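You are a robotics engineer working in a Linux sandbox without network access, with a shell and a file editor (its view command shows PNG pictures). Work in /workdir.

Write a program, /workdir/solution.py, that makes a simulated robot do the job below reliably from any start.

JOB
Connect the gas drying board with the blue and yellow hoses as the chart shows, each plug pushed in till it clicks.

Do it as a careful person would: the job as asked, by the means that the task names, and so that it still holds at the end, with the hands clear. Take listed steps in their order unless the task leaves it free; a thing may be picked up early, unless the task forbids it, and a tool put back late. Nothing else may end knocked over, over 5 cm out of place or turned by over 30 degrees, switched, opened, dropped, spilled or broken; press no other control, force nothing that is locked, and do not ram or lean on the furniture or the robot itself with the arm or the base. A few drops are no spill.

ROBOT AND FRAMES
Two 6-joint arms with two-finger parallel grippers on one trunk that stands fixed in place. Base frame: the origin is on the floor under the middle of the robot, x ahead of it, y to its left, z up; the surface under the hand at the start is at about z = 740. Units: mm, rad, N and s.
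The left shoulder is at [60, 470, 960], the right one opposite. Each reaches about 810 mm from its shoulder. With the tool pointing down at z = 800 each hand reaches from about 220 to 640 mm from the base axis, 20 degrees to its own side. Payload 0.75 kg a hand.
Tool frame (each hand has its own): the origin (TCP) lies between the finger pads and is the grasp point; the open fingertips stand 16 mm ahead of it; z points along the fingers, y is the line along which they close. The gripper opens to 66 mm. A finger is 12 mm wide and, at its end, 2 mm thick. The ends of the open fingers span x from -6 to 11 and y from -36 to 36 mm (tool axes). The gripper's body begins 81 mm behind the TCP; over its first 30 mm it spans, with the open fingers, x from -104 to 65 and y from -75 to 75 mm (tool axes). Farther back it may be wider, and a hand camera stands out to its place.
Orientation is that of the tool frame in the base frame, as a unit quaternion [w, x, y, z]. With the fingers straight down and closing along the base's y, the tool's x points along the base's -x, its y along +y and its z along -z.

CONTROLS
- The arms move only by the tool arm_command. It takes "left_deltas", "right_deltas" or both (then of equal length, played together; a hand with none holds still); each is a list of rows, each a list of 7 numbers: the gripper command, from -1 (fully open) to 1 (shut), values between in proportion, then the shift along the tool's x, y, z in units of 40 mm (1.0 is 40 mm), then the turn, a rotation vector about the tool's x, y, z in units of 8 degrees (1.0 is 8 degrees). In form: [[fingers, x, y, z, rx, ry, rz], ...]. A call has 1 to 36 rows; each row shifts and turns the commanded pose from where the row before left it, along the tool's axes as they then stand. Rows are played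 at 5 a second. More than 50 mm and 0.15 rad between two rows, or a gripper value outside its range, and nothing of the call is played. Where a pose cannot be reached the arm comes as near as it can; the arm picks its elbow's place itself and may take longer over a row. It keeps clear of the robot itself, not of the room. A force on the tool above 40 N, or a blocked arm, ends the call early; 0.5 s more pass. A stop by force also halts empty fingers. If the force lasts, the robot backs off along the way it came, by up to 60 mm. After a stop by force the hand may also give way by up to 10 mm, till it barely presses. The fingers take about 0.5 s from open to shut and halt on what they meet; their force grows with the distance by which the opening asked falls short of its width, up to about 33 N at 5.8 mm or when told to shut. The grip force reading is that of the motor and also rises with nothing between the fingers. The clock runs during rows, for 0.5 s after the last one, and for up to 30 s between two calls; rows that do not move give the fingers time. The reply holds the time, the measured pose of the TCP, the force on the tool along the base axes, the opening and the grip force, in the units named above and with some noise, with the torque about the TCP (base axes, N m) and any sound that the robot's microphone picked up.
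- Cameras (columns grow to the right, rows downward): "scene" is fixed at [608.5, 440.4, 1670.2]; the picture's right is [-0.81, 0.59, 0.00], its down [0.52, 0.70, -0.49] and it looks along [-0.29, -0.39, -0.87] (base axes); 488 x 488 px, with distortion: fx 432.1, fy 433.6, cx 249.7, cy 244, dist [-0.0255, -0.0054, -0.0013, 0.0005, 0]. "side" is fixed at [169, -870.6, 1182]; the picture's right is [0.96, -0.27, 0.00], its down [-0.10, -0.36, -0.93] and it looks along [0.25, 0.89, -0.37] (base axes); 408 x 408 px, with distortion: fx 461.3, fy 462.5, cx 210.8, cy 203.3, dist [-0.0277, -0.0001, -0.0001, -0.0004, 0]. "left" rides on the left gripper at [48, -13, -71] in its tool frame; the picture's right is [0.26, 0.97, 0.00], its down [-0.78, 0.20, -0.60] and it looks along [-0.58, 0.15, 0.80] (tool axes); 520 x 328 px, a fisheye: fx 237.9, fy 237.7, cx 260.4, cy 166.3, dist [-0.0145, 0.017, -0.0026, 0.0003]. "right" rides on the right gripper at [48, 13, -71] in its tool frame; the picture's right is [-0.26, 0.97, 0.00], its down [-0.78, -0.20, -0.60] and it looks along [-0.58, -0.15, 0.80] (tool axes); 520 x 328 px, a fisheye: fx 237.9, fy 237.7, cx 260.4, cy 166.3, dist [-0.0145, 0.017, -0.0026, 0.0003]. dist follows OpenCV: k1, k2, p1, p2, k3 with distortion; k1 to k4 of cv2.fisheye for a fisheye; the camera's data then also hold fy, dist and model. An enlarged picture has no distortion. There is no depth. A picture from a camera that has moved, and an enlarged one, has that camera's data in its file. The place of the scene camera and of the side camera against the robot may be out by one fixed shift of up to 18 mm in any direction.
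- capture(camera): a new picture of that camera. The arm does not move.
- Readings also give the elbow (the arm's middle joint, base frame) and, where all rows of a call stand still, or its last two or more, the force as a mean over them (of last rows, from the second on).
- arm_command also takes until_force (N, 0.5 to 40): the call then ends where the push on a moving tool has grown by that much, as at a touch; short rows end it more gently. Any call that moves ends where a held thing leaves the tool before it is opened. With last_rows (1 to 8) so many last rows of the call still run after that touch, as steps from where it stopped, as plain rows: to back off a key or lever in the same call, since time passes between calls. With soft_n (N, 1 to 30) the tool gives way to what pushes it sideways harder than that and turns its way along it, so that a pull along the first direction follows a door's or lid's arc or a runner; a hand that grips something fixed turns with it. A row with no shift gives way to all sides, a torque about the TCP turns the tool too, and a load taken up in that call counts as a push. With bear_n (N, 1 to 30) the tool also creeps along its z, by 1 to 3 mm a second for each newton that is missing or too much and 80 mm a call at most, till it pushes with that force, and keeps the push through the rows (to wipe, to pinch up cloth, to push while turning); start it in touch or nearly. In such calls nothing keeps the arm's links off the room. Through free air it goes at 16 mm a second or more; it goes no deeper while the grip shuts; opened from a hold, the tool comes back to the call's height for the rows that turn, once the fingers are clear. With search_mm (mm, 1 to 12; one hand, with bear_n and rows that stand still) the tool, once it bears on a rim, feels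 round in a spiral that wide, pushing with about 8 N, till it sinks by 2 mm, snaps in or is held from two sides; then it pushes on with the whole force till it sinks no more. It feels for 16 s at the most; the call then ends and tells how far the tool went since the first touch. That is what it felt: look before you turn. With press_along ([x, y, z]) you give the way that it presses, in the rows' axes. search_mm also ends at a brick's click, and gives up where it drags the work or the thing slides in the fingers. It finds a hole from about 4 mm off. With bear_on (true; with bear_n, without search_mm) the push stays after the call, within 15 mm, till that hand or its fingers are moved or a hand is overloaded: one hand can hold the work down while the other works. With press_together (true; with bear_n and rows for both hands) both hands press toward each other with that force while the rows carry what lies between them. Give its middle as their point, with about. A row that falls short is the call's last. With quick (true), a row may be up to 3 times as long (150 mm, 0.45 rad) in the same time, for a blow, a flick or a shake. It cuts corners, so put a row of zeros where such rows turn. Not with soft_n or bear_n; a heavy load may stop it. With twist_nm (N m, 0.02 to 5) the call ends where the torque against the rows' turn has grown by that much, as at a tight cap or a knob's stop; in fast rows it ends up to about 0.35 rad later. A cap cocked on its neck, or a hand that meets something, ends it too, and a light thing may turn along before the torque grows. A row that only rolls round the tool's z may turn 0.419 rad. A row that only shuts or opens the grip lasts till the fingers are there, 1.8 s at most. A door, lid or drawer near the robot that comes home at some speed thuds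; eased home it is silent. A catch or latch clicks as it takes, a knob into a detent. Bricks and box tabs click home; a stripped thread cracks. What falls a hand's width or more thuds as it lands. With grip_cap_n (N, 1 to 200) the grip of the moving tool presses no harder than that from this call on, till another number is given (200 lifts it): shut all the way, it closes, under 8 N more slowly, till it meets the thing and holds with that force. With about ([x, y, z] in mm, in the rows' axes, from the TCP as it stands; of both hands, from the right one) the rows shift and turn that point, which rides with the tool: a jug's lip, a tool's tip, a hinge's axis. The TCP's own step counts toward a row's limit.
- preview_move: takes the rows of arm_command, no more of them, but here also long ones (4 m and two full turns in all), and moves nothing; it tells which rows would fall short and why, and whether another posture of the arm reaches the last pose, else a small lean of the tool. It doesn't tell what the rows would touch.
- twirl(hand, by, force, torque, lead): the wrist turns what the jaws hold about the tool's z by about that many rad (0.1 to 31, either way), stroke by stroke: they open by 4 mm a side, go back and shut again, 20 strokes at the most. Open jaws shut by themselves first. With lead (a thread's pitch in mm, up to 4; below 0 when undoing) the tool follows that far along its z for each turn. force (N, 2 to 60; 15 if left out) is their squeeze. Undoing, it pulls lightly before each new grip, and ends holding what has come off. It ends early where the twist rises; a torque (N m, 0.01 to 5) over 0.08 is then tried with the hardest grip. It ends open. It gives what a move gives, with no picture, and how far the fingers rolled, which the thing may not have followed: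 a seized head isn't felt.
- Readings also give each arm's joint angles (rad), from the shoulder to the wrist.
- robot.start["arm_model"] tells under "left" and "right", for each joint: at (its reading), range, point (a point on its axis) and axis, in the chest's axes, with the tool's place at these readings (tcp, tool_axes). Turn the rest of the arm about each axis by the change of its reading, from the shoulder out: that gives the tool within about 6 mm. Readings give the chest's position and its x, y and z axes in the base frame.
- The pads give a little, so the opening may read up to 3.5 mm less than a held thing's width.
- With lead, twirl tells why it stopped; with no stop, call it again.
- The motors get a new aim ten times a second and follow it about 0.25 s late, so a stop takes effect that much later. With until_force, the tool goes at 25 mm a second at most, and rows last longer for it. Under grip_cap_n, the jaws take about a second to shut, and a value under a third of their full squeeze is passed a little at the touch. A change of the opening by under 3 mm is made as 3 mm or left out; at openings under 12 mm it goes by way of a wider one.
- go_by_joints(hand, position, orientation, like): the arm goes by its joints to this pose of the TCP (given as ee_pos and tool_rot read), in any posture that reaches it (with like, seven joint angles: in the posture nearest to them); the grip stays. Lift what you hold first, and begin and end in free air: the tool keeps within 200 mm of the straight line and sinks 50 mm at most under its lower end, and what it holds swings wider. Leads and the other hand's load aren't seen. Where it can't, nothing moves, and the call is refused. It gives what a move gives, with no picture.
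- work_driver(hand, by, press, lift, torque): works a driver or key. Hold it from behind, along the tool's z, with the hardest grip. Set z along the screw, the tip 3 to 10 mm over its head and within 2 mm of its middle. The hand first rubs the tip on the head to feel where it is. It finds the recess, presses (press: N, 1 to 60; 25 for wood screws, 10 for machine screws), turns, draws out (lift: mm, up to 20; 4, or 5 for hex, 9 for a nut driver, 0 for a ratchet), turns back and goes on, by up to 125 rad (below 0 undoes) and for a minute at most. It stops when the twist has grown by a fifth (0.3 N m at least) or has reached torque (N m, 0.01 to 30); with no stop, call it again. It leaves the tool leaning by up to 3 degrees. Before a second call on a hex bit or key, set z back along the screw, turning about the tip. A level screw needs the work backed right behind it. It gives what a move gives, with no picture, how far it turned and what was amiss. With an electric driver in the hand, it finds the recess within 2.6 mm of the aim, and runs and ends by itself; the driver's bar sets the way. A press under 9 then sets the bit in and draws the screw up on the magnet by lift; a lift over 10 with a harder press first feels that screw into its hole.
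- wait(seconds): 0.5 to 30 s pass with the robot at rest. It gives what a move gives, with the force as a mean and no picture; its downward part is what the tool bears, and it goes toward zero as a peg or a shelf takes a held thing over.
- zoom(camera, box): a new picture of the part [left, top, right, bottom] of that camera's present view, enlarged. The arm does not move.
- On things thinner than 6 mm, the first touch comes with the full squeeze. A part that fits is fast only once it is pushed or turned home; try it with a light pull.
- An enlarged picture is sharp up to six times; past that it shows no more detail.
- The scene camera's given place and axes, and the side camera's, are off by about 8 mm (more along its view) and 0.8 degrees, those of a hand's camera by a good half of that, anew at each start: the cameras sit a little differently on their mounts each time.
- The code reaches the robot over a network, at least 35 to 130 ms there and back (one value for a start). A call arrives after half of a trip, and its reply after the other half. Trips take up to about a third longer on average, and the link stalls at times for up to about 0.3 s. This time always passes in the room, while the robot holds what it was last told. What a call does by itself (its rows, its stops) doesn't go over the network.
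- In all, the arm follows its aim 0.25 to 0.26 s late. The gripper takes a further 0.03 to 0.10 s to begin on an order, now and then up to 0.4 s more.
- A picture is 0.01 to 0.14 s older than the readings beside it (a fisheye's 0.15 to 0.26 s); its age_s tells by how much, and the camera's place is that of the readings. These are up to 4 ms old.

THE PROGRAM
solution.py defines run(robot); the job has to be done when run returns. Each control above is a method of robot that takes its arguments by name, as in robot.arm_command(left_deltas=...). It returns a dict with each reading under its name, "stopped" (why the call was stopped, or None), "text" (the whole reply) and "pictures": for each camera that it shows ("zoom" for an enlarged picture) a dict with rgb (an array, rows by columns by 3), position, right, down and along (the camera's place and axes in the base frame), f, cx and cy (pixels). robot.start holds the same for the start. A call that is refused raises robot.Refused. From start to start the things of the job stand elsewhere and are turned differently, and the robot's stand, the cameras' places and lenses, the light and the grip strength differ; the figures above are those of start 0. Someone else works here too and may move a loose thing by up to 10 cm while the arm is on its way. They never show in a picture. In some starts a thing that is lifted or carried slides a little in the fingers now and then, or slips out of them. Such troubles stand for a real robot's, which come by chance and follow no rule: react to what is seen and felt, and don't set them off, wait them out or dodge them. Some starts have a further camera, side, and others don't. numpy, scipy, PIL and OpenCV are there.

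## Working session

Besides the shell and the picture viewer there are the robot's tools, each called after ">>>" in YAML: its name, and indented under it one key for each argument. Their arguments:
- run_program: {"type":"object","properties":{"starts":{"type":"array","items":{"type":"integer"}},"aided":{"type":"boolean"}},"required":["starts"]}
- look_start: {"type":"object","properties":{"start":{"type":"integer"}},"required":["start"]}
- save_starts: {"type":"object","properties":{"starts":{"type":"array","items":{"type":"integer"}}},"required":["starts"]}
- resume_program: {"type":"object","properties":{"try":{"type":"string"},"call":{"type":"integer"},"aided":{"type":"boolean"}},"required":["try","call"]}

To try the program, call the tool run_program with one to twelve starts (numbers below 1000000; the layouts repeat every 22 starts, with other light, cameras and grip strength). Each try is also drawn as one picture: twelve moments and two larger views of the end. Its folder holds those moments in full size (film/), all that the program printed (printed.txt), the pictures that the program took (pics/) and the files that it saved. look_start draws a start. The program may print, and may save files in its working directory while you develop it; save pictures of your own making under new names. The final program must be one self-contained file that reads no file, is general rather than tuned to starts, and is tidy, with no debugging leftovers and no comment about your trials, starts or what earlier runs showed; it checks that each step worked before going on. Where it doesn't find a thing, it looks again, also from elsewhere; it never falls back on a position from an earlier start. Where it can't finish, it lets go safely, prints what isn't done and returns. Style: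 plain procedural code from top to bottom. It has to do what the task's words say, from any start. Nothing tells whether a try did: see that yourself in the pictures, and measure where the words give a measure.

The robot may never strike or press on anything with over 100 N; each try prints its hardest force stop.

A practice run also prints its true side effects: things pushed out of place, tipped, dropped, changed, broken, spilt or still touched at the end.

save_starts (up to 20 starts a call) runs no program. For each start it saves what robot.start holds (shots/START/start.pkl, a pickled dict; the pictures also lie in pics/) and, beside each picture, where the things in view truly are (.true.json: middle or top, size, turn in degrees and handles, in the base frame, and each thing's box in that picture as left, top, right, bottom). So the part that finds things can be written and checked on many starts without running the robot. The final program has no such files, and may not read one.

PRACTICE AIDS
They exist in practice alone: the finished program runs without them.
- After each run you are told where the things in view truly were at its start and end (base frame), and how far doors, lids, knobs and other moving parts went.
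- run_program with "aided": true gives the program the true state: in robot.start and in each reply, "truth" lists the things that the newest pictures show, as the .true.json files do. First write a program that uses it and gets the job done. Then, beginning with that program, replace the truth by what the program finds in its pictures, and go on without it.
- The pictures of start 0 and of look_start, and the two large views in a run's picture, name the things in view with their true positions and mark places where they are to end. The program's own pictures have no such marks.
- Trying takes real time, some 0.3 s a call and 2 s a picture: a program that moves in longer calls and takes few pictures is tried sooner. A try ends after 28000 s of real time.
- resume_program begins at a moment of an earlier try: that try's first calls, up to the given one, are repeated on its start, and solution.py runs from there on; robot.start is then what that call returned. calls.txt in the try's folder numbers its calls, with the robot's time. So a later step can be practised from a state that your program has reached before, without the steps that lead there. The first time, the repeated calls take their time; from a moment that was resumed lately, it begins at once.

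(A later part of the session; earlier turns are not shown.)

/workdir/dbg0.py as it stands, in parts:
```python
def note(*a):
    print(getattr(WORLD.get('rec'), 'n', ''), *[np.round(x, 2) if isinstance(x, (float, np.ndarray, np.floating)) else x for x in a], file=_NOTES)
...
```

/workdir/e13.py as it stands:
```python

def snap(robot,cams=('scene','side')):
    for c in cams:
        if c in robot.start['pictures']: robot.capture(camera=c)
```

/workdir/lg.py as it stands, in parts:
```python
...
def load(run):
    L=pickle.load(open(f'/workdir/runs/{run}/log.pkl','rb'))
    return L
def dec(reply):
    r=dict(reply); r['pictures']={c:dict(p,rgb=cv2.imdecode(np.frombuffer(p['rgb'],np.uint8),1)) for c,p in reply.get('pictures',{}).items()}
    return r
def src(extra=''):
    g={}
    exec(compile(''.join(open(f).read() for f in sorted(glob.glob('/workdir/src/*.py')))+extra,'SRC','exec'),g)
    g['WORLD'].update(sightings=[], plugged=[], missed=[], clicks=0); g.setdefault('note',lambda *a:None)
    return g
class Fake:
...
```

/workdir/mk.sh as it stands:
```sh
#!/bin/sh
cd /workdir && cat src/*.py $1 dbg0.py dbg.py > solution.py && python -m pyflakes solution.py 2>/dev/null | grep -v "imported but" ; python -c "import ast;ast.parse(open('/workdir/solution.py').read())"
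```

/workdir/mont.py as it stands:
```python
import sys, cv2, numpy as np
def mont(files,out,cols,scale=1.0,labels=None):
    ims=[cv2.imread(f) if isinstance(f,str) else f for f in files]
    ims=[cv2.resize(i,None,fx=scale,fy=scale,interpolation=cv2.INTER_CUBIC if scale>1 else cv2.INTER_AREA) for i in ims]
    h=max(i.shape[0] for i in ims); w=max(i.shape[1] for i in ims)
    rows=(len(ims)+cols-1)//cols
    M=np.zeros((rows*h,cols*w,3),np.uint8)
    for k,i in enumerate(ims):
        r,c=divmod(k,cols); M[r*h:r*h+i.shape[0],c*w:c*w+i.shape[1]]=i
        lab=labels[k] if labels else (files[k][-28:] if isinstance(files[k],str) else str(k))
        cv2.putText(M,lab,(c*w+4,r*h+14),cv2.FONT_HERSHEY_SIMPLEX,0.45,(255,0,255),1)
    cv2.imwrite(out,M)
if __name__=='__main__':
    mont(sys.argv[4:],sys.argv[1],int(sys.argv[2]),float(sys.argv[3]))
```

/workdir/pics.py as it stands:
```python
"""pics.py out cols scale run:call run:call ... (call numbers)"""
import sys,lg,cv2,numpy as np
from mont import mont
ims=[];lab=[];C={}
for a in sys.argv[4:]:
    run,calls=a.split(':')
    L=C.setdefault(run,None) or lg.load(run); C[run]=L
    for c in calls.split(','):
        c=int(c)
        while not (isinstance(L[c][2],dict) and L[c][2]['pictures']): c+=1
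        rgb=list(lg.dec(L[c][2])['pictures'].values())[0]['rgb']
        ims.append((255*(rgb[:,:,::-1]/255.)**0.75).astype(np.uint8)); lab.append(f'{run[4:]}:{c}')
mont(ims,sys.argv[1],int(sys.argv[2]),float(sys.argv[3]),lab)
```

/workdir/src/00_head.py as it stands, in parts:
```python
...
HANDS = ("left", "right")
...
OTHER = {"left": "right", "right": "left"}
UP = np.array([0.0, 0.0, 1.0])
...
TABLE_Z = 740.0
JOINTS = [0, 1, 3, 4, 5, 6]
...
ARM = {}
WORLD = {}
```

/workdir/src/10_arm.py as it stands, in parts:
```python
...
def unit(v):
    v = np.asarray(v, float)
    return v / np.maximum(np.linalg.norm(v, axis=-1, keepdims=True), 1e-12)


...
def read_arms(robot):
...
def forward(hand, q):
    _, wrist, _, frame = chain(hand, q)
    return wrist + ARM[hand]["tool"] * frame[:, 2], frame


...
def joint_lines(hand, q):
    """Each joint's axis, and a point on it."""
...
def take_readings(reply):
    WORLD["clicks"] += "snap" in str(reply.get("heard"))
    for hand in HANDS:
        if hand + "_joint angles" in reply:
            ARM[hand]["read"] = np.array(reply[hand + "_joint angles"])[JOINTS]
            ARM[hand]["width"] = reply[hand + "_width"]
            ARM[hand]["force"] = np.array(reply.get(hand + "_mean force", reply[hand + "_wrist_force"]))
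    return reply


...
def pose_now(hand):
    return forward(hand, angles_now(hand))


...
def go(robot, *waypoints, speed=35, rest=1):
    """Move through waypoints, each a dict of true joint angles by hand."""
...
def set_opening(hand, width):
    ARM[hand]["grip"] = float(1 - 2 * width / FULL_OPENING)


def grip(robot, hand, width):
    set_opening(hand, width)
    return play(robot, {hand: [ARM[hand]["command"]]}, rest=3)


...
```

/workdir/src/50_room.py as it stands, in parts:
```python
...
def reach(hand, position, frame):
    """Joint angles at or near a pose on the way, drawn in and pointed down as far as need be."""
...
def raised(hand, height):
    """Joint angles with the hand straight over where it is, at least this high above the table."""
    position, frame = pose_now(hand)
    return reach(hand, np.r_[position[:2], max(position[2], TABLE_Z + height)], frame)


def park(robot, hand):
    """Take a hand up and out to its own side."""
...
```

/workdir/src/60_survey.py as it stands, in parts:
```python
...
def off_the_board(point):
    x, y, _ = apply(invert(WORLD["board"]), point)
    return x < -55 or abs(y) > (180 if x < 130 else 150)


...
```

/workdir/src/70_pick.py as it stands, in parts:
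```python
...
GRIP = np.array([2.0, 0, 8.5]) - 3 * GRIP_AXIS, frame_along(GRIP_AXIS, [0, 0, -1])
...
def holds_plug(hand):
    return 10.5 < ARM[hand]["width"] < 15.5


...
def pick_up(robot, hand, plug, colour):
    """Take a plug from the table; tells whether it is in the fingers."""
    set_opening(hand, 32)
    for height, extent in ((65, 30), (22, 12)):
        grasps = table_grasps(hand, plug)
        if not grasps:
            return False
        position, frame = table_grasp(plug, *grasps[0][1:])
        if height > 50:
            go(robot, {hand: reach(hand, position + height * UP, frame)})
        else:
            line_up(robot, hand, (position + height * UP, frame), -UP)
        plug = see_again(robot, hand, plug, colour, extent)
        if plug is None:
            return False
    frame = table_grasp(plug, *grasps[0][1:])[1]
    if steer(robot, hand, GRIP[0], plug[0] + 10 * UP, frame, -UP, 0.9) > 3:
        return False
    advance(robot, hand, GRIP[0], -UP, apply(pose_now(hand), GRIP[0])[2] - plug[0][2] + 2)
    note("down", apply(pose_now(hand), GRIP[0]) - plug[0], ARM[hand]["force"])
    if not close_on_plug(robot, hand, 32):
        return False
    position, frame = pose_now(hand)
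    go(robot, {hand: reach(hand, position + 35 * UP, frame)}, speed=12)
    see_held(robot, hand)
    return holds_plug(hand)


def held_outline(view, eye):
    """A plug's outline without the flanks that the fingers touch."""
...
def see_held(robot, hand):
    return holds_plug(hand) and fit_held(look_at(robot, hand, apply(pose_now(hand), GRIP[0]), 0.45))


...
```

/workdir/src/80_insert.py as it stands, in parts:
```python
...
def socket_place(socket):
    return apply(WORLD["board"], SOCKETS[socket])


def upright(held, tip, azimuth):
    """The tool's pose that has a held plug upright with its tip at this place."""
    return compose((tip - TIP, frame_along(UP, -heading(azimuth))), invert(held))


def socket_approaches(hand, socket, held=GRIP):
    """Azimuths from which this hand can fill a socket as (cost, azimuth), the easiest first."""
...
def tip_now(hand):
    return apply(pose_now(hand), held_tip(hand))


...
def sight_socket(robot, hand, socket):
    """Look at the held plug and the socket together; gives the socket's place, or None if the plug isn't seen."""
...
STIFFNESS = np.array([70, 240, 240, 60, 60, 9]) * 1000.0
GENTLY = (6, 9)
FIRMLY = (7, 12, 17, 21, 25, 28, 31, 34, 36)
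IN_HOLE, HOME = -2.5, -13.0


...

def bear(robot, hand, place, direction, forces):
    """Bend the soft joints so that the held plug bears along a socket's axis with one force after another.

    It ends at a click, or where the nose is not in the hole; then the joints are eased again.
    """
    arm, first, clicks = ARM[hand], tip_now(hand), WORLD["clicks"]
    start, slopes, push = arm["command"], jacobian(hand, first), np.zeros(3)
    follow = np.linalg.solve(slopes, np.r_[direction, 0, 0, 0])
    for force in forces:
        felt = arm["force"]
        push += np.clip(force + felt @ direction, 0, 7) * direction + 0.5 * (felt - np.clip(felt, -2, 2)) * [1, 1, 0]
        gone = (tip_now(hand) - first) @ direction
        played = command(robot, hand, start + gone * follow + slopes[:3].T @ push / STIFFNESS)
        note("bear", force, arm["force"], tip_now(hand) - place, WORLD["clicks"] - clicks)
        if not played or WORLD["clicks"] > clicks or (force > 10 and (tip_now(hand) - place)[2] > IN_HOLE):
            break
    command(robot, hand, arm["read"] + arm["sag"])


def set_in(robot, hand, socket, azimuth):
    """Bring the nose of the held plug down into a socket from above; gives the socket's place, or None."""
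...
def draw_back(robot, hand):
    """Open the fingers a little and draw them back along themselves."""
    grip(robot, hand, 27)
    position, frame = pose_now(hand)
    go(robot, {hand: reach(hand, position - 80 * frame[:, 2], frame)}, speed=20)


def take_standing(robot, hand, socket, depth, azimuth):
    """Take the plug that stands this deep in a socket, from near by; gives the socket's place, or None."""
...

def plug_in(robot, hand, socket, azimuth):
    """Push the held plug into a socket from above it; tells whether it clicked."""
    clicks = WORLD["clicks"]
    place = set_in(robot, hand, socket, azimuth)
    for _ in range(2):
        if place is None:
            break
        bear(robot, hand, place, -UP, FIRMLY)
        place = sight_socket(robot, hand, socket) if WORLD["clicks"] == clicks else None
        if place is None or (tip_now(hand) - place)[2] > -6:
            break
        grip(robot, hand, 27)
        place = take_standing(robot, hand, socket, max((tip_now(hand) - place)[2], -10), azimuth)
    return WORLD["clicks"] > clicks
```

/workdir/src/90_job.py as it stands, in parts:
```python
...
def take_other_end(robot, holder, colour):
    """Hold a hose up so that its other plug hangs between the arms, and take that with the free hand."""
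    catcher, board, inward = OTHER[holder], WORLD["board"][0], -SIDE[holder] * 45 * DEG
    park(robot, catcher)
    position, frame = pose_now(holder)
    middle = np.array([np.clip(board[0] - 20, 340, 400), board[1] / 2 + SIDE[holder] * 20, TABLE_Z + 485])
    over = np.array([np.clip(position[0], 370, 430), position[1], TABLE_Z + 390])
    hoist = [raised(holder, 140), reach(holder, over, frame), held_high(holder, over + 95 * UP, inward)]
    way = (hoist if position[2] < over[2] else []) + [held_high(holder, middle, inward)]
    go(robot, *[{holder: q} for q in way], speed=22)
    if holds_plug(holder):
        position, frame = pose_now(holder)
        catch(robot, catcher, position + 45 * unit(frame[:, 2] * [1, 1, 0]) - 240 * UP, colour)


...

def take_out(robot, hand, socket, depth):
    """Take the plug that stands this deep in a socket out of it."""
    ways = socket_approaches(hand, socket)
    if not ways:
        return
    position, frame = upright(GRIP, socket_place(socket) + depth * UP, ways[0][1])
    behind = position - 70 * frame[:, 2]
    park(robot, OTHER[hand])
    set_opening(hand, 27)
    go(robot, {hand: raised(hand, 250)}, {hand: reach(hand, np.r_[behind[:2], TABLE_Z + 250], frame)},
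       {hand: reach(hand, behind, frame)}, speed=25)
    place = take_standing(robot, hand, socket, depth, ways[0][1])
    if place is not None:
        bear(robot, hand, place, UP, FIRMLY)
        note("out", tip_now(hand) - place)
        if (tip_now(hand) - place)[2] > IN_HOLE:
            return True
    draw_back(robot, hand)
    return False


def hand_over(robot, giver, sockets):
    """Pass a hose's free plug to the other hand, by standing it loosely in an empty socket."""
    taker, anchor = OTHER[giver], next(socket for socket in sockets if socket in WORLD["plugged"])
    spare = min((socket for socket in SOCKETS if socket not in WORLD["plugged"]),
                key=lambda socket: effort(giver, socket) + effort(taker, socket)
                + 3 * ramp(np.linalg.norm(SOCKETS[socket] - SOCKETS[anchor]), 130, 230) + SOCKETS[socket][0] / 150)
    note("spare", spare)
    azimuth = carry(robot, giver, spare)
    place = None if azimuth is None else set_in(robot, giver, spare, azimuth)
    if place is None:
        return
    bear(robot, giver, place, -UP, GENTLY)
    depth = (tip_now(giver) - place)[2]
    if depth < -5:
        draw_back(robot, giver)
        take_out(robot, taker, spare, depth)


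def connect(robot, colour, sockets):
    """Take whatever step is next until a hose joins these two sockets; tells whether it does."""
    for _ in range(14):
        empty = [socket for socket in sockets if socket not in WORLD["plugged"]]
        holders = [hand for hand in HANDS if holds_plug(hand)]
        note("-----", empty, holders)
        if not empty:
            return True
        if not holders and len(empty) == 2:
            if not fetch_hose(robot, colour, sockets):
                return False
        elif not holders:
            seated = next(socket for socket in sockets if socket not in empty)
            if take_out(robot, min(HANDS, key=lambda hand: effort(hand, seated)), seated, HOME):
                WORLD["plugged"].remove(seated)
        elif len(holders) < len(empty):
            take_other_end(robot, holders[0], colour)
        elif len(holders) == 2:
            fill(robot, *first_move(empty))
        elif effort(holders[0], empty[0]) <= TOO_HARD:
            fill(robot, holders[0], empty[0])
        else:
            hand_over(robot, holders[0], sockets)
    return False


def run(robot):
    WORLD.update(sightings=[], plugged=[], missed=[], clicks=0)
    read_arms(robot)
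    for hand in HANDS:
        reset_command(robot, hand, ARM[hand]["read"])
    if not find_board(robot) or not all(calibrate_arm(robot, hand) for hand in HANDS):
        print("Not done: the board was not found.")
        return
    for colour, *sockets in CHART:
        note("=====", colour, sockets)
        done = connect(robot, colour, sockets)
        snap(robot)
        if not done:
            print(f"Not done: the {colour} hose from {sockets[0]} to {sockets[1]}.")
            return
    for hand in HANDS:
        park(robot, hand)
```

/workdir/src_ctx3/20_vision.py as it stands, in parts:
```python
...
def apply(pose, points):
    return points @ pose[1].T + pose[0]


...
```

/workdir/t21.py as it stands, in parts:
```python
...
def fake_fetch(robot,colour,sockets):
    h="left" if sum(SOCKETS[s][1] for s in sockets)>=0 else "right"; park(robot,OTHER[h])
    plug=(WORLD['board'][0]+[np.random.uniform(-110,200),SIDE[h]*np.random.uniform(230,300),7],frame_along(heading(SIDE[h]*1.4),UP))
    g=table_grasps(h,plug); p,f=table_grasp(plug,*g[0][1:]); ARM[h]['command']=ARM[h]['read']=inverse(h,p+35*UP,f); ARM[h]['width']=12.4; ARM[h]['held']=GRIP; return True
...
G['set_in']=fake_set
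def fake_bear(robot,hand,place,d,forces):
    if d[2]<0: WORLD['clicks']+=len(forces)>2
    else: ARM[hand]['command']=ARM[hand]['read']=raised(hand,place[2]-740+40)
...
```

```bash
cd /workdir; grep -vE "^[0-9]+ (held|socket|hanging|tip|plugs) " runs/025_start7/notes.txt | cut -c1-150 | sed -n '1,400p' | awk '/bear/{b=$0; next} {if(b!="")print b; b=""; print}' | tail -150
```

```text
78 steer 0.13 [0.1  0.09 8.78]
82 steer 1.54 [-1.23  0.92  1.  ]
83 sunk [ 0.13  0.79 -3.16] [-2.38  2.55  4.97]
90 bear 31 [ 5.22 -2.21 26.15] [ -0.5    0.14 -14.47] 1
94 ----- [] []
96 ===== yellow ['CARBON OUT', 'OUTLET CELL']
96 ----- ['CARBON OUT', 'OUTLET CELL'] []
110 down [-0.37  0.55  2.29] [-13.16 -12.53  18.17]
111 closed right 12.3
113 ----- ['CARBON OUT', 'OUTLET CELL'] ['right']
122 closed left 12.0
123 ----- ['CARBON OUT', 'OUTLET CELL'] ['left', 'right']
128 steer 0.26 [0.21 0.15 7.36]
133 steer 0.92 [0.33 0.86 1.37]
134 sunk [-0.15  0.25 -3.36] [-4.24  5.84  7.56]
141 bear 31 [ 4.78 -2.15 26.87] [  0.47  -0.7  -13.44] 1
145 ----- ['OUTLET CELL'] ['right']
152 steer 1.02 [0.07 1.02 6.85]
155 steer 0.26 [0.2  0.16 3.79]
156 sunk [ 0.4   0.28 -3.1 ] [-0.92 -0.12  7.16]
160 bear 21 [-1.35 -5.23 21.16] [  0.25   0.34 -13.25] 1
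164 ----- [] []
166 ===== yellow ['AIR B', 'CARBON IN']
166 ----- ['AIR B', 'CARBON IN'] []
175 fresh start [-4.18  1.44  1.03] 2.43
180 down [ 2.03 -2.04  1.61] [-2.45 -0.75  8.42]
181 closed left 12.6
183 ----- ['AIR B', 'CARBON IN'] ['left']
196 closed right 12.6
197 ----- ['AIR B', 'CARBON IN'] ['left', 'right']
204 steer 0.92 [-0.76 -0.53  7.32]
208 steer 0.79 [-0.77 -0.19 -0.12]
209 sunk [ 0.33  0.18 -2.76] [-0.94  4.61  5.1 ]
212 bear 17 [ 4.39 -3.3  16.81] [  0.3   -0.14 -13.37] 1
216 ----- ['AIR B'] ['right']
216 spare FILTER OUT
223 steer 0.29 [ 0.04 -0.29  6.99]
230 steer 1.52 [ 0.4  -1.47 -0.83]
231 sunk [ 0.75 -0.06 -1.53] [ 0.18 -2.91  4.93]
233 bear 9 [-0.52  0.94  9.17] [ 0.74 -0.22 -5.09] 0
234 ----- ['AIR B'] ['right']
234 spare FILTER OUT
238 steer 0.31 [-0.22  0.22  8.64]
240 steer 2.02 [-1.05 -1.72  0.71]
240 ----- ['AIR B'] ['right']
240 spare FILTER OUT
248 steer 0.87 [ 0.48 -0.73  6.95]
252 steer 0.59 [-0.02  0.59  2.35]
253 sunk [ 0.26  0.78 -2.78] [-2.27 -3.37  7.63]
255 bear 9 [-0.77  1.4   7.68] [ 0.09  0.19 -5.97] 0
269 closed left 12.6
272 bear 12 [-4.2   0.36 -5.69] [ 0.32  0.03 -1.75] 0
273 out [-0.33 -0.32 -1.47]
273 ----- ['AIR B'] ['left']
279 steer 1.53 [0.73 1.35 4.49]
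281 steer 0.49 [-0.26  0.42  3.19]
282 sunk [ 0.02  0.62 -4.78] [-4.84  4.69 10.82]
287 bear 25 [-1.28  2.75 31.48] [ -0.42  -0.09 -13.59] 1
291 ----- [] []
293 ===== blue ['METER OUT', 'SILICA IN']
293 ----- ['METER OUT', 'SILICA IN'] []
300 fresh start [-2.3   2.22 -3.98] 2.4
303 down [ 0.26 -0.82  1.87] [-12.97   0.38  10.25]
304 closed left 12.6
306 ----- ['METER OUT', 'SILICA IN'] ['left']
319 closed right 12.6
320 ----- ['METER OUT', 'SILICA IN'] ['left', 'right']
325 steer 1.34 [-1.22 -0.54  5.67]
330 steer 0.46 [ 0.41 -0.2   0.25]
331 sunk [ 0.51 -0.29 -2.47] [-0.93 -2.69  5.01]
338 bear 31 [ 0.65 -1.75 31.89] [  0.49  -0.16 -13.88] 1
342 ----- ['SILICA IN'] ['left']
345 fresh start [ 3.45  1.92 -6.83] 1.62
349 steer 0.83 [-0.57  0.6   7.69]
351 steer 0.45 [-0.41 -0.2   2.72]
352 sunk [ 1.2  -0.24 -3.17] [-6.65  3.6   8.89]
357 bear 25 [-0.04  2.49 20.7 ] [  0.46  -0.61 -13.79] 1
361 ----- [] []
363 ===== blue ['AIR A', 'METER IN']
363 ----- ['AIR A', 'METER IN'] []
372 down [-0.4  -0.36  1.33] [-8.45  3.99 18.87]
373 closed left 12.6
375 ----- ['AIR A', 'METER IN'] ['left']
386 closed right 12.6
387 ----- ['AIR A', 'METER IN'] ['left', 'right']
393 steer 0.23 [0.22 0.06 8.75]
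395 steer 0.33 [0.15 0.29 3.26]
396 sunk [ 0.29 -0.29 -3.76] [-1.77  4.07  8.82]
400 bear 21 [ 3.83 -1.2  19.39] [ -0.59   0.69 -13.73] 1
404 ----- ['AIR A'] ['right']
404 spare FILTER OUT
410 steer 0.99 [0.04 0.99 7.82]
414 steer 0.73 [-0.69  0.23  1.52]
415 sunk [ 0.69  0.07 -2.56] [0.17 1.9  5.78]
417 bear 9 [-0.72 -3.13 10.62] [ 0.51 -0.01 -3.97] 0
418 ----- ['AIR A'] ['right']
418 spare FILTER OUT
421 fresh start [-2.41 -6.92 -9.46] 3.5
423 steer 0.65 [ 0.55 -0.34  9.12]
426 steer 1.27 [-0.99 -0.79  1.12]
427 sunk [-0.31  0.25 -3.98] [-2.64 -9.39  6.29]
429 bear 9 [1.03 5.38 7.02] [ 0.21 -0.9  -4.71] 0
430 ----- ['AIR A'] ['right']
430 spare FILTER OUT
434 steer 0.29 [0.2  0.21 8.32]
438 steer 0.42 [-0.34  0.24  1.55]
439 sunk [ 0.63  0.44 -3.24] [-3.18 -9.57  6.53]
441 bear 9 [0.84 6.79 8.37] [ 0.84 -0.19 -3.81] 0
442 ----- ['AIR A'] ['right']
442 spare FILTER OUT
447 steer 0.58 [0.48 0.33 8.95]
449 steer 0.6 [ 0.47 -0.37  2.01]
450 sunk [ 0.46  0.2  -3.23] [-0.77  1.04  6.03]
452 bear 9 [-0.88 -4.69  6.21] [ 0.95  0.07 -3.22] 0
453 ----- ['AIR A'] ['right']
453 spare FILTER OUT
458 steer 1.01 [-1.01  0.07  6.3 ]
461 steer 0.18 [0.05 0.18 2.48]
462 sunk [ 1.6 -0.4 -3. ] [-0.42  0.94  5.99]
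464 bear 9 [-1.98 -5.28  8.62] [ 1.06 -0.18 -4.2 ] 0
465 ----- ['AIR A'] ['right']
465 spare FILTER OUT
470 steer 1.18 [-0.47 -1.08  5.73]
474 steer 1.25 [-0.66 -1.06  1.05]
475 sunk [-0.37  0.42 -3.61] [-4.19 -9.64  6.31]
477 bear 9 [0.44 5.23 9.08] [ 0.76  0.   -4.14] 0
478 ----- ['AIR A'] ['right']
478 spare FILTER OUT
482 steer 0.99 [-0.54 -0.83  8.54]
484 steer 2.26 [-1.39 -1.79  1.2 ]
484 ----- ['AIR A'] ['right']
484 spare FILTER OUT
489 steer 1.31 [-0.16 -1.3   6.72]
492 steer 1.65 [-0.9   1.38  0.34]
492 ----- ['AIR A'] ['right']
492 spare FILTER OUT
496 steer 0.72 [-0.42 -0.58  7.8 ]
500 steer 0.36 [ 0.36 -0.05  2.66]
501 sunk [ 2.53  2.82 -0.2 ] [1.73 3.73 8.49]
503 bear 9 [-0.44 -0.66  9.33] [ 2.15  1.72 -0.49] 0
504 ----- ['AIR A'] ['right']
504 spare FILTER OUT
511 steer 1.93 [-1.42 -1.3   4.01]
517 steer 0.01 [-0.   -0.01 -0.72]
518 sunk [-0.2  -0.3  -2.67] [0.62 2.12 5.85]
520 bear 9 [-1.99 -5.15  6.54] [ 0.16 -0.33 -3.72] 0
521 ----- ['AIR A'] ['right']
521 spare FILTER OUT
525 steer 1.35 [ 0.44 -1.28  4.58]
528 steer 2.13 [-0.56 -2.05  1.1 ]
```

View /workdir/runs/025_start12/film.png

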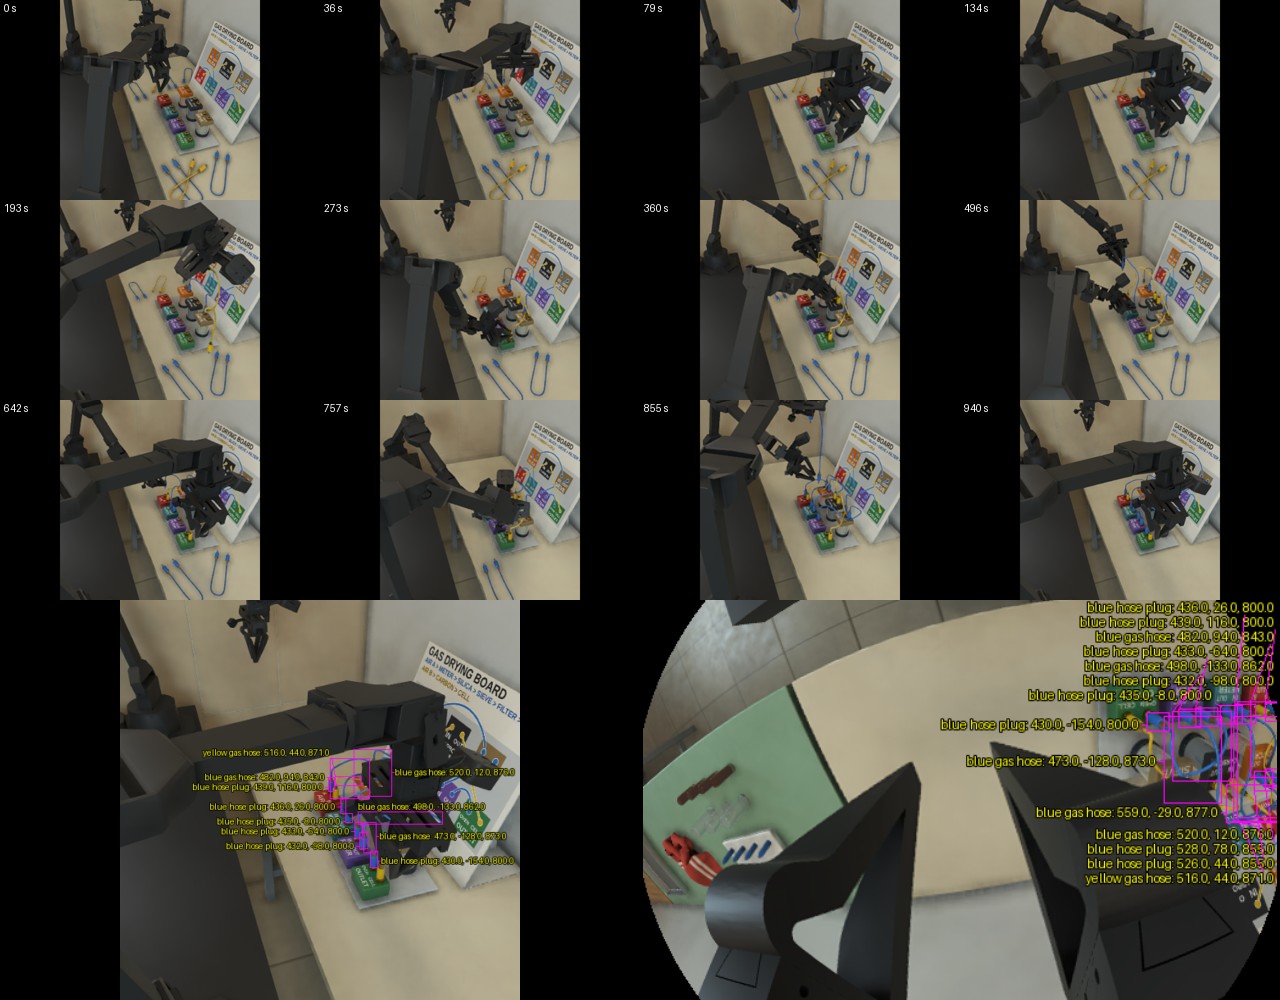

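```bash
cd /workdir
cat > t23.py <<'E'
import lg, numpy as np, sys
np.set_printoptions(precision=2,suppress=True,linewidth=200)
G=lg.src(); globals().update({k:v for k,v in G.items() if not k.startswith('__')})
L=lg.load(sys.argv[1]); read_arms(lg.Fake(lg.dec(L[0][2])))
E={h:[] for h in HANDS}; T={}; last=0
for n,k,r in L[1:]:
    if isinstance(r,tuple): continue
    take_readings(r)
    if 'time' in r:
        key=n if n!='arm_command' else ('rows<=6' if len(list(k.values())[0])<=6 else 'rows<=15' if len(list(k.values())[0])<=15 else 'long')
        T.setdefault(key,[]).append(r['time']-last); last=r['time']
    for h in HANDS:
        if h+'_ee_pos' in r and n=='arm_command' and h+'_deltas' in k: E[h].append(np.array(r[h+'_ee_pos'])-forward(h,ARM[h]['read'])[0])
for h in HANDS: print(h,np.mean(E[h],0),np.std(E[h],0),np.abs(E[h]).max(0))
for k,v in T.items(): print(k,len(v),round(sum(v)),round(np.mean(v),2))
print(sum(n in('zoom','capture') for n,_,_ in L))
E
python t23.py 025_start7; python t23.py 025_start12; grep -cE "bear.* 1$" runs/025_start12/notes.txt;  grep -E "bear.* 1$|fresh|STOP|adrift|refus|down" runs/025_start12/notes.txt; ls -la runs/025_start12 | head -20
```

```text
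left [0.02 0.02 0.08] [0.26 0.3  0.34] [0.9  0.81 1.08]
right [ 0.14  0.06 -0.03] [0.33 0.27 0.41] [0.92 0.73 1.31]
go_by_joints 2 2 0.85
long 43 249 5.79
rows<=15 95 233 2.45
rows<=6 279 396 1.42
111
left [-0.05 -0.01  0.15] [0.28 0.32 0.38] [0.65 1.   1.03]
right [ 0.03 -0.04  0.08] [0.26 0.31 0.4 ] [0.78 0.97 1.14]
go_by_joints 2 2 0.85
rows<=15 108 279 2.59
long 49 294 6.01
rows<=6 246 364 1.48
113
14
40 down [-1.04 -1.03  1.36] [-12.59   4.44  11.54]
71 bear 21 [ 3.57  2.79 18.74] [  0.29  -0.5  -12.19] 1
88 bear 25 [ 1.82 -1.68 22.63] [  0.34   0.36 -13.65] 1
102 down [-0.21  0.47  0.95] [-9.95 -5.   12.8 ]
133 bear 25 [-0.21  3.42 24.06] [  0.37   1.76 -14.39] 1
153 bear 28 [ 0.18  0.04 26.17] [  0.85  -0.1  -11.46] 1
168 down [-1.16 -0.56  1.7 ] [-10.72   5.24  11.08]
196 bear 28 [ 4.91  4.91 24.47] [  0.65  -1.02 -12.36] 1
206 fresh start [0.32 2.04 1.84] 1.88
211 fresh start [0.44 1.12 0.22] 1.06
215 fresh start [-0.32  1.29  0.6 ] 0.97
223 bear 25 [ 3.33 -4.9  22.86] [  0.38   0.38 -14.06] 1
238 down [-0.26  0.56  1.38] [-11.9    9.08  18.89]
276 bear 21 [ 0.22  0.03 23.11] [  0.13  -0.39 -12.73] 1
297 bear 31 [ 6.33 -7.84 28.22] [  0.53   1.24 -13.4 ] 1
310 fresh start [ 1.06  1.96 -1.94] 1.76
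313 down [ 1.11 -0.41  5.89] [-18.11   4.77  13.7 ]
343 bear 28 [ 1.5   0.79 26.18] [ -0.07  -1.73 -11.99] 1
360 fresh start [ 1.11  0.45 -4.82] 1.25
370 bear 21 [ 2.99 -1.7  21.72] [  0.35   0.21 -13.88] 1
385 down [0.22 0.1  2.73] [-14.48  -6.63  16.  ]
420 bear 28 [ 3.47 -6.35 24.92] [  0.6    0.77 -12.59] 1
444 bear 36 [ 3.36  1.09 33.66] [ -0.18  -0.81 -12.26] 1
459 down [-0.03  0.38  2.46] [-13.31  -7.42  20.15]
487 bear 25 [ 0.66 -1.3  23.69] [  0.31   0.26 -12.1 ] 1
497 fresh start [ 0.05 -3.13  0.81] 2.38
504 fresh start [ 0.24 -2.06 -2.85] 1.34
512 bear 21 [-0.56 -3.06 19.13] [  0.35  -0.69 -12.59] 1
total 39292
drwxr-xr-x  4 agent agent     4096 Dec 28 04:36 .
drwxr-xr-x 46 agent agent     4096 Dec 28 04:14 ..
-rw-r--r--  1 agent agent    11557 Jan  1  1970 calls.txt
drwxr-xr-x  2 agent agent     4096 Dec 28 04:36 film
-rw-r--r--  1 agent agent  1133643 Jan  1  1970 film.png
-rw-r--r--  1 agent agent 38970870 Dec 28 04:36 log.pkl
-rw-r--r--  1 agent agent    15228 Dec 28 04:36 notes.txt
drwxr-xr-x  2 agent agent    12288 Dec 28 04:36 pics
-rw-r--r--  1 agent agent        0 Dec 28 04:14 printed.txt
-rw-r--r--  1 agent agent    69977 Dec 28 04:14 solution.py
```

```bash
cd /workdir && grep -E "plugs " runs/025_start7/notes.txt | cut -c1-250; grep -E "plugs " runs/025_start12/notes.txt | cut -c1-250; python - <<'E'
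import json,glob
for s in range(22):
    H={}
    for f in glob.glob(f'/workdir/shots/{s}/pics/*.true.json'):
        d=json.load(open(f)); T=d if isinstance(d,list) else d.get('things',d)
        for t in T:
            if 'gas hose' in t['name']: H[tuple(t['centre'])]=t
    print(s,[(t['name'][0],c) for c,t in H.items() if c[2]>743.5 or t['top_z']>747.5])
E
```

```text
33 plugs left blue [622.56 400.18  87.34   1.31   0.64] [582.3  401.81  87.35   1.3    0.66] [283.24 355.84  72.43   1.26   0.64] [243.99 366.83  69.53   1.26   0.61] [474.67 392.94  87.8    1.25   0.58] [434.42 395.05  88.69   1.23   0.59]
98 plugs right yellow [ 384.22 -111.18  -91.13    1.19    0.56] [ 350.17 -114.16  -87.71    1.14    0.41]
168 plugs left yellow [393.93 396.33  91.53   1.17   0.56] [373.68 398.99  67.72   1.13   0.52]
295 plugs left blue [582.22 400.01  87.25   1.3    0.65] [622.6  398.21  87.26   1.28   0.68] [244.02 365.57  70.45   1.27   0.59] [282.99 354.68  72.09   1.26   0.66]
365 plugs left blue [282.68 354.97  71.38   1.28   0.67] [243.69 365.81  70.61   1.26   0.61]
33 plugs left blue [644.28 249.62  62.89   1.26   0.67] [608.83 267.81  63.1    1.23   0.66] [359.63 193.93  96.23   1.2    0.53] [319.68 190.63  96.19   1.19   0.54] [544.34 230.49  87.39   1.19   0.58] [507.1  231.76  81.31   1.16   0.62]
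96 plugs right yellow [ 433.75 -300.04 -160.72    1.21    0.64] [ 406.5  -273.01 -127.11    1.14    0.55]
161 plugs left yellow [453.48 215.92  60.     1.26   0.55] [419.76 236.87  59.2    1.25   0.59]
231 plugs left blue [643.98 249.12  63.02   1.25   0.67] [608.41 267.18  63.36   1.24   0.64] [318.97 189.33  96.72   1.2    0.54] [359.06 192.62  94.32   1.18   0.5 ]
305 plugs left blue [643.86 249.3   63.36   1.23   0.69] [608.2  267.44  63.     1.22   0.67]
378 plugs right blue [ 512.42 -264.23 -126.85    1.21    0.59] [ 308.97 -260.52  -72.95    1.2     0.46] [ 544.48 -288.18 -127.07    1.19    0.58] [ 353.26 -249.7   -77.17    1.16    0.53]
452 plugs right blue [ 353.62 -252.59  -92.87    1.3     0.51] [ 308.77 -258.4   -93.64    1.28    0.53]
0 []
1 []
2 [('y', (416.0, 396.0, 747.0))]
3 []
4 []
5 []
6 [('b', (538.0, 365.0, 746.0))]
7 [('b', (332.0, -249.0, 745.0)), ('y', (410.0, 489.0, 745.0))]
8 [('b', (488.0, -283.0, 745.0))]
9 [('y', (371.0, 359.0, 755.0))]
10 []
11 []
12 [('b', (525.0, 324.0, 745.0))]
13 []
14 []
15 []
16 [('b', (277.0, -362.0, 744.0)), ('b', (450.0, 330.0, 745.0)), ('y', (401.0, 339.0, 744.0))]
17 [('b', (448.0, 497.0, 745.0))]
18 [('b', (435.0, 369.0, 744.0)), ('y', (384.0, 369.0, 744.0))]
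19 [('b', (525.0, 464.0, 745.0))]
20 []
21 []
```

```bash
cd /workdir && python pics.py v/m.png 2 1.2 025_start7:98,168 025_start12:33,96
```

```text
(no output)
```

View /workdir/v/m.png

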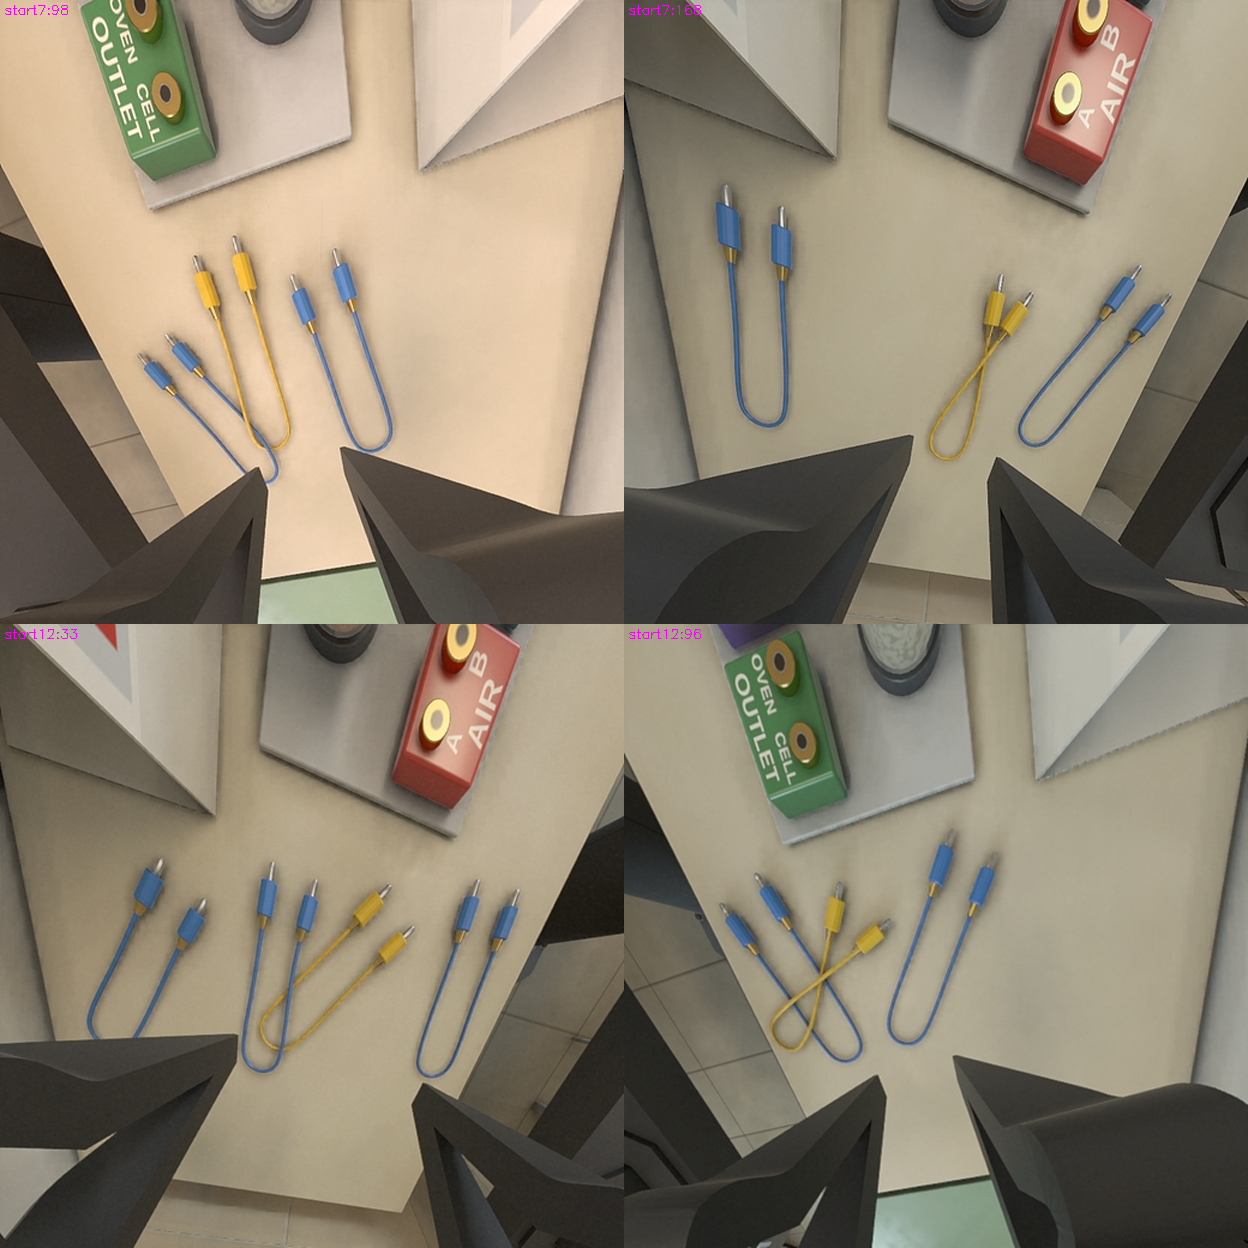

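```bash
cd /workdir && python - <<'E'
s=open('src/10_arm.py').read()
s=s.replace('''            ARM[hand]["read"] = np.array(reply[hand + "_joint angles"])[JOINTS]
''','''            q = np.array(reply[hand + "_joint angles"])[JOINTS]
            position, (axes, points) = forward(hand, q)[0], joint_lines(hand, q)
            rounding = np.linalg.pinv(np.cross(axes, position - points).T) @ (reply[hand + "_ee_pos"] - position)
            ARM[hand]["read"] = q + np.clip(rounding, -0.001, 0.001)
''')
open('src/10_arm.py','w').write(s)

s=open('src/70_pick.py').read()
s=s.replace("apply(pose_now(hand), GRIP[0])[2] - plug[0][2] + 2)","apply(pose_now(hand), GRIP[0])[2] - plug[0][2] - 0.3)")
open('src/70_pick.py','w').write(s)

s=open('src/80_insert.py').read()
s=s.replace('''GENTLY = (6, 9)
FIRMLY = (7, 12, 17, 21, 25, 28, 31, 34, 36)
IN_HOLE, HOME = -2.5, -13.0
''','''GENTLY = (8, 11, 13, 15)
FIRMLY = (8, 13, 18, 22, 25, 28, 31, 34, 36)
# Heights of a plug's tip over its socket's rim.
IN_HOLE, STANDING, HOME = -2.5, -6.0, -13.0
''')
s=s.replace('''def bear(robot, hand, place, direction, forces):''','''def bear(robot, hand, place, direction, forces, lowest=-np.inf):''')
s=s.replace('''    It ends at a click, or where the nose is not in the hole; then the joints are eased again.
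''','''    It ends at a click, at the lowest height, or where the nose is not in the hole; then the joints are eased.
''')
s=s.replace('''        if not played or WORLD["clicks"] > clicks or (force > 10 and (tip_now(hand) - place)[2] > IN_HOLE):
''','''        height = (tip_now(hand) - place)[2]
        if not played or WORLD["clicks"] > clicks or height < lowest or (force > 12 and height > IN_HOLE):
''')
a=s.index('def plug_in')
s=s[:a]+'''def plug_in(robot, hand, socket, azimuth):
    """Push the held plug into a socket from above it, with a new grip if it sticks; tells whether it clicked."""
    clicks = WORLD["clicks"]
    place = set_in(robot, hand, socket, azimuth)
    if place is not None:
        bear(robot, hand, place, -UP, FIRMLY)
    if place is not None and WORLD["clicks"] == clicks:
        place = sight_socket(robot, hand, socket)
        if place is not None and (tip_now(hand) - place)[2] < STANDING:
            WORLD["standing"] = hand, socket, max((tip_now(hand) - place)[2], HOME + 3)
            grip(robot, hand, 27)
            place = take_standing(robot, *WORLD["standing"], azimuth)
            if place is not None:
                bear(robot, hand, place, -UP, FIRMLY)
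    return WORLD["clicks"] > clicks


'''
s=s.replace('''    see_held(robot, hand)
    return place


def plug_in''','''    WORLD["standing"] = None
    see_held(robot, hand)
    return place


def plug_in''')
open('src/80_insert.py','w').write(s)

s=open('src/90_job.py').read()
s=s.replace('''    over = np.array([np.clip(position[0], 370, 430), position[1], TABLE_Z + 390])
''','''    over = position - 60 * unit(frame[:, 2] * [1, 1, 0]) * off_the_board(position)
    over = np.array([np.clip(over[0], board[0] - 10, board[0] + 40), over[1], TABLE_Z + 390])
''')
a=s.index('def take_out'); b=s.index('def hand_over')
s=s[:a]+'''def take_out(robot, hand, socket, depth):
    """Take the plug that stands this deep in a socket out of it; tells whether it came."""
    ways = socket_approaches(hand, socket)
    if not ways:
        return False
    position, frame = upright(GRIP, socket_place(socket) + depth * UP, ways[0][1])
    behind = position - 70 * frame[:, 2]
    if not holds_plug(OTHER[hand]):
        park(robot, OTHER[hand])
    set_opening(hand, 27)
    go(robot, {hand: raised(hand, 250)}, {hand: reach(hand, np.r_[behind[:2], TABLE_Z + 250], frame)},
       {hand: reach(hand, behind, frame)}, speed=25)
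    place = take_standing(robot, hand, socket, depth, ways[0][1])
    if place is not None:
        bear(robot, hand, place, UP, FIRMLY)
        note("out", tip_now(hand) - place)
        if (tip_now(hand) - place)[2] > IN_HOLE:
            return True
    draw_back(robot, hand)
    return False


'''+s[b:]
s=s.replace('''    bear(robot, giver, place, -UP, GENTLY)
    depth = (tip_now(giver) - place)[2]
    if depth < -5:
        draw_back(robot, giver)
        take_out(robot, taker, spare, depth)
''','''    bear(robot, giver, place, -UP, GENTLY, STANDING)
    depth = (tip_now(giver) - place)[2]
    if depth < STANDING + 1:
        WORLD["standing"] = taker, spare, depth
        draw_back(robot, giver)
''')
s=s.replace('''        if not holders and len(empty) == 2:
''','''        if WORLD["standing"]:
            standing = WORLD["standing"]
            take_out(robot, *standing) or take_out(robot, *standing)
            WORLD["standing"] = None
        elif not holders and len(empty) == 2:
''').replace("missed=[], clicks=0)","missed=[], standing=None, clicks=0)").replace("for _ in range(14):","for _ in range(16):")
open('src/90_job.py','w').write(s)
s=open('lg.py').read(); s=s.replace("missed=[], clicks=0","missed=[], standing=None, clicks=0"); open('lg.py','w').write(s)
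s=open('t21.py').read(); s=s.replace("def fake_bear(robot,hand,place,d,forces):","def fake_bear(robot,hand,place,d,forces,low=0):").replace("len(forces)>2","len(forces)>5").replace("np.random.uniform(-110,200)","np.random.uniform(-110,150)"); open('t21.py','w').write(s)
E
python t21.py 0 7 15 19 21 17 | cut -c1-250; ./mk.sh e13.py; cat > sm.py <<'E'
"""sm.py run... : short summary of notes"""
import sys,re
for run in sys.argv[1:]:
    T=open(f'/workdir/runs/{run}/notes.txt').read().split('\n'); print('##',run,open(f'/workdir/runs/{run}/printed.txt').read()[-300:].strip())
    line='';last=None
    for l in T:
        w=l.split()
        if len(w)<2: continue
        if w[1]=='=====': print(line); line=f'{w[0]} '+re.sub(r"[\[\]',]",'',' '.join(w[3:]))+': '
        elif w[1]=='-----': line+=f' |{w[0]}'+''.join(h[0] for h in('left','right') if h in l)
        elif w[1]=='bear':
            last=l
            if w[-1]!='0': line+=f' click{w[2]}'
            elif w[2]=='36': line+=' NOCLICK'
        elif w[1] in('STOPPED','refused','adrift'): line+=' <<'+l[:200]+'>>'
        elif w[1]=='fresh': line+=' f'
        elif w[1]=='spare': line+=' spare'
        elif w[1]=='closed' and not 11<float(w[3])<14: line+=' closed'+w[3]
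        elif w[1]=='held':
            v=[float(x) for x in re.findall(r'-?\d+\.?\d*',l.split(w[2],1)[1])]
            if v[0]<0.36: line+=f' UNSEEN@{w[0]}'
            elif abs(v[4])>2.5 or abs(v[6])>0.12 or abs(v[2])>4.5: line+=f' slid@{w[0]}({v[2]},{v[4]},{v[6]})'
        elif w[1]=='socket' and w[-1]=='False': line+=f' noboard@{w[0]}'
    print(line)
E
python sm.py 025_start12 025_start7
```

```text
## 025_start12 

30 SILICA OUT SIEVE IN:  |30 |43l |56lr click21 |75l click25 |92
94 CARBON OUT OUTLET CELL:  |94 |105r |119lr click25 |137r click28 |157
159 AIR B CARBON IN:  |159 |171l |183lr click28 |200l f f f click25 |227
229 METER OUT SILICA IN:  |229 |241l |253lr |264lr click21 |280l click31 |301
303 AIR A METER IN:  |303 f |316l |328lr click28 |347l f click21 |374
376 SIEVE OUT FILTER IN:  |376 |388r |403lr click28 |424r click36 |448
450 FILTER OUT OUTLET OVEN:  |450 |462r |475lr click25 |491r f f click21 |516
## 025_start7 Not done: the blue hose from AIR A to METER IN.

30 SILICA OUT SIEVE IN:  |30 |43l |56lr click25 |74l click31 |94
96 CARBON OUT OUTLET CELL:  |96 |113r slid@123(6.95,1.25,0.02) |123lr slid@126(7.02,1.23,0.04) slid@129(6.81,1.21,0.03) click31 |145r click21 |164
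166 AIR B CARBON IN:  |166 f |183l |197lr click17 |216r spare |234r spare |240r spare |273l click25 |291
293 METER OUT SILICA IN:  |293 f |306l |320lr click31 |342l f click25 |361
363 AIR A METER IN:  |363 |375l |387lr click21 |404r spare slid@407(-0.37,-0.74,-0.15) |418r spare f |430r spare slid@433(-1.26,-0.19,0.21) slid@435(-1.41,-0.22,0.21) |442r spare slid@445(-2.17,-0.28,0.25) slid@448(-1.7,-0.3,0.26) |453r spare slid@456(-2.83,-0.47,0.29) slid@459(-2.3,-0.37,0.31) |465r spare slid@468(-4.29,-0.65,0.43) slid@471(-2.83,-0.44,0.45) |478r spare slid@481(-4.03,-0.54,0.57) slid@483(-3.04,-0.37,0.59) |484r spare slid@487(-2.38,-0.42,0.6) slid@490(-2.61,-0.45,0.61) |492r spare slid@495(-2.31,-0.55,0.6) slid@497(-2.4,-0.58,0.6) |504r spare slid@507(-2.25,-0.59,0.59) slid@512(-2.37,-0.68,0.58) |521r spare slid@524(-3.67,-0.23,0.81) slid@526(-3.19,-0.27,0.81)
```

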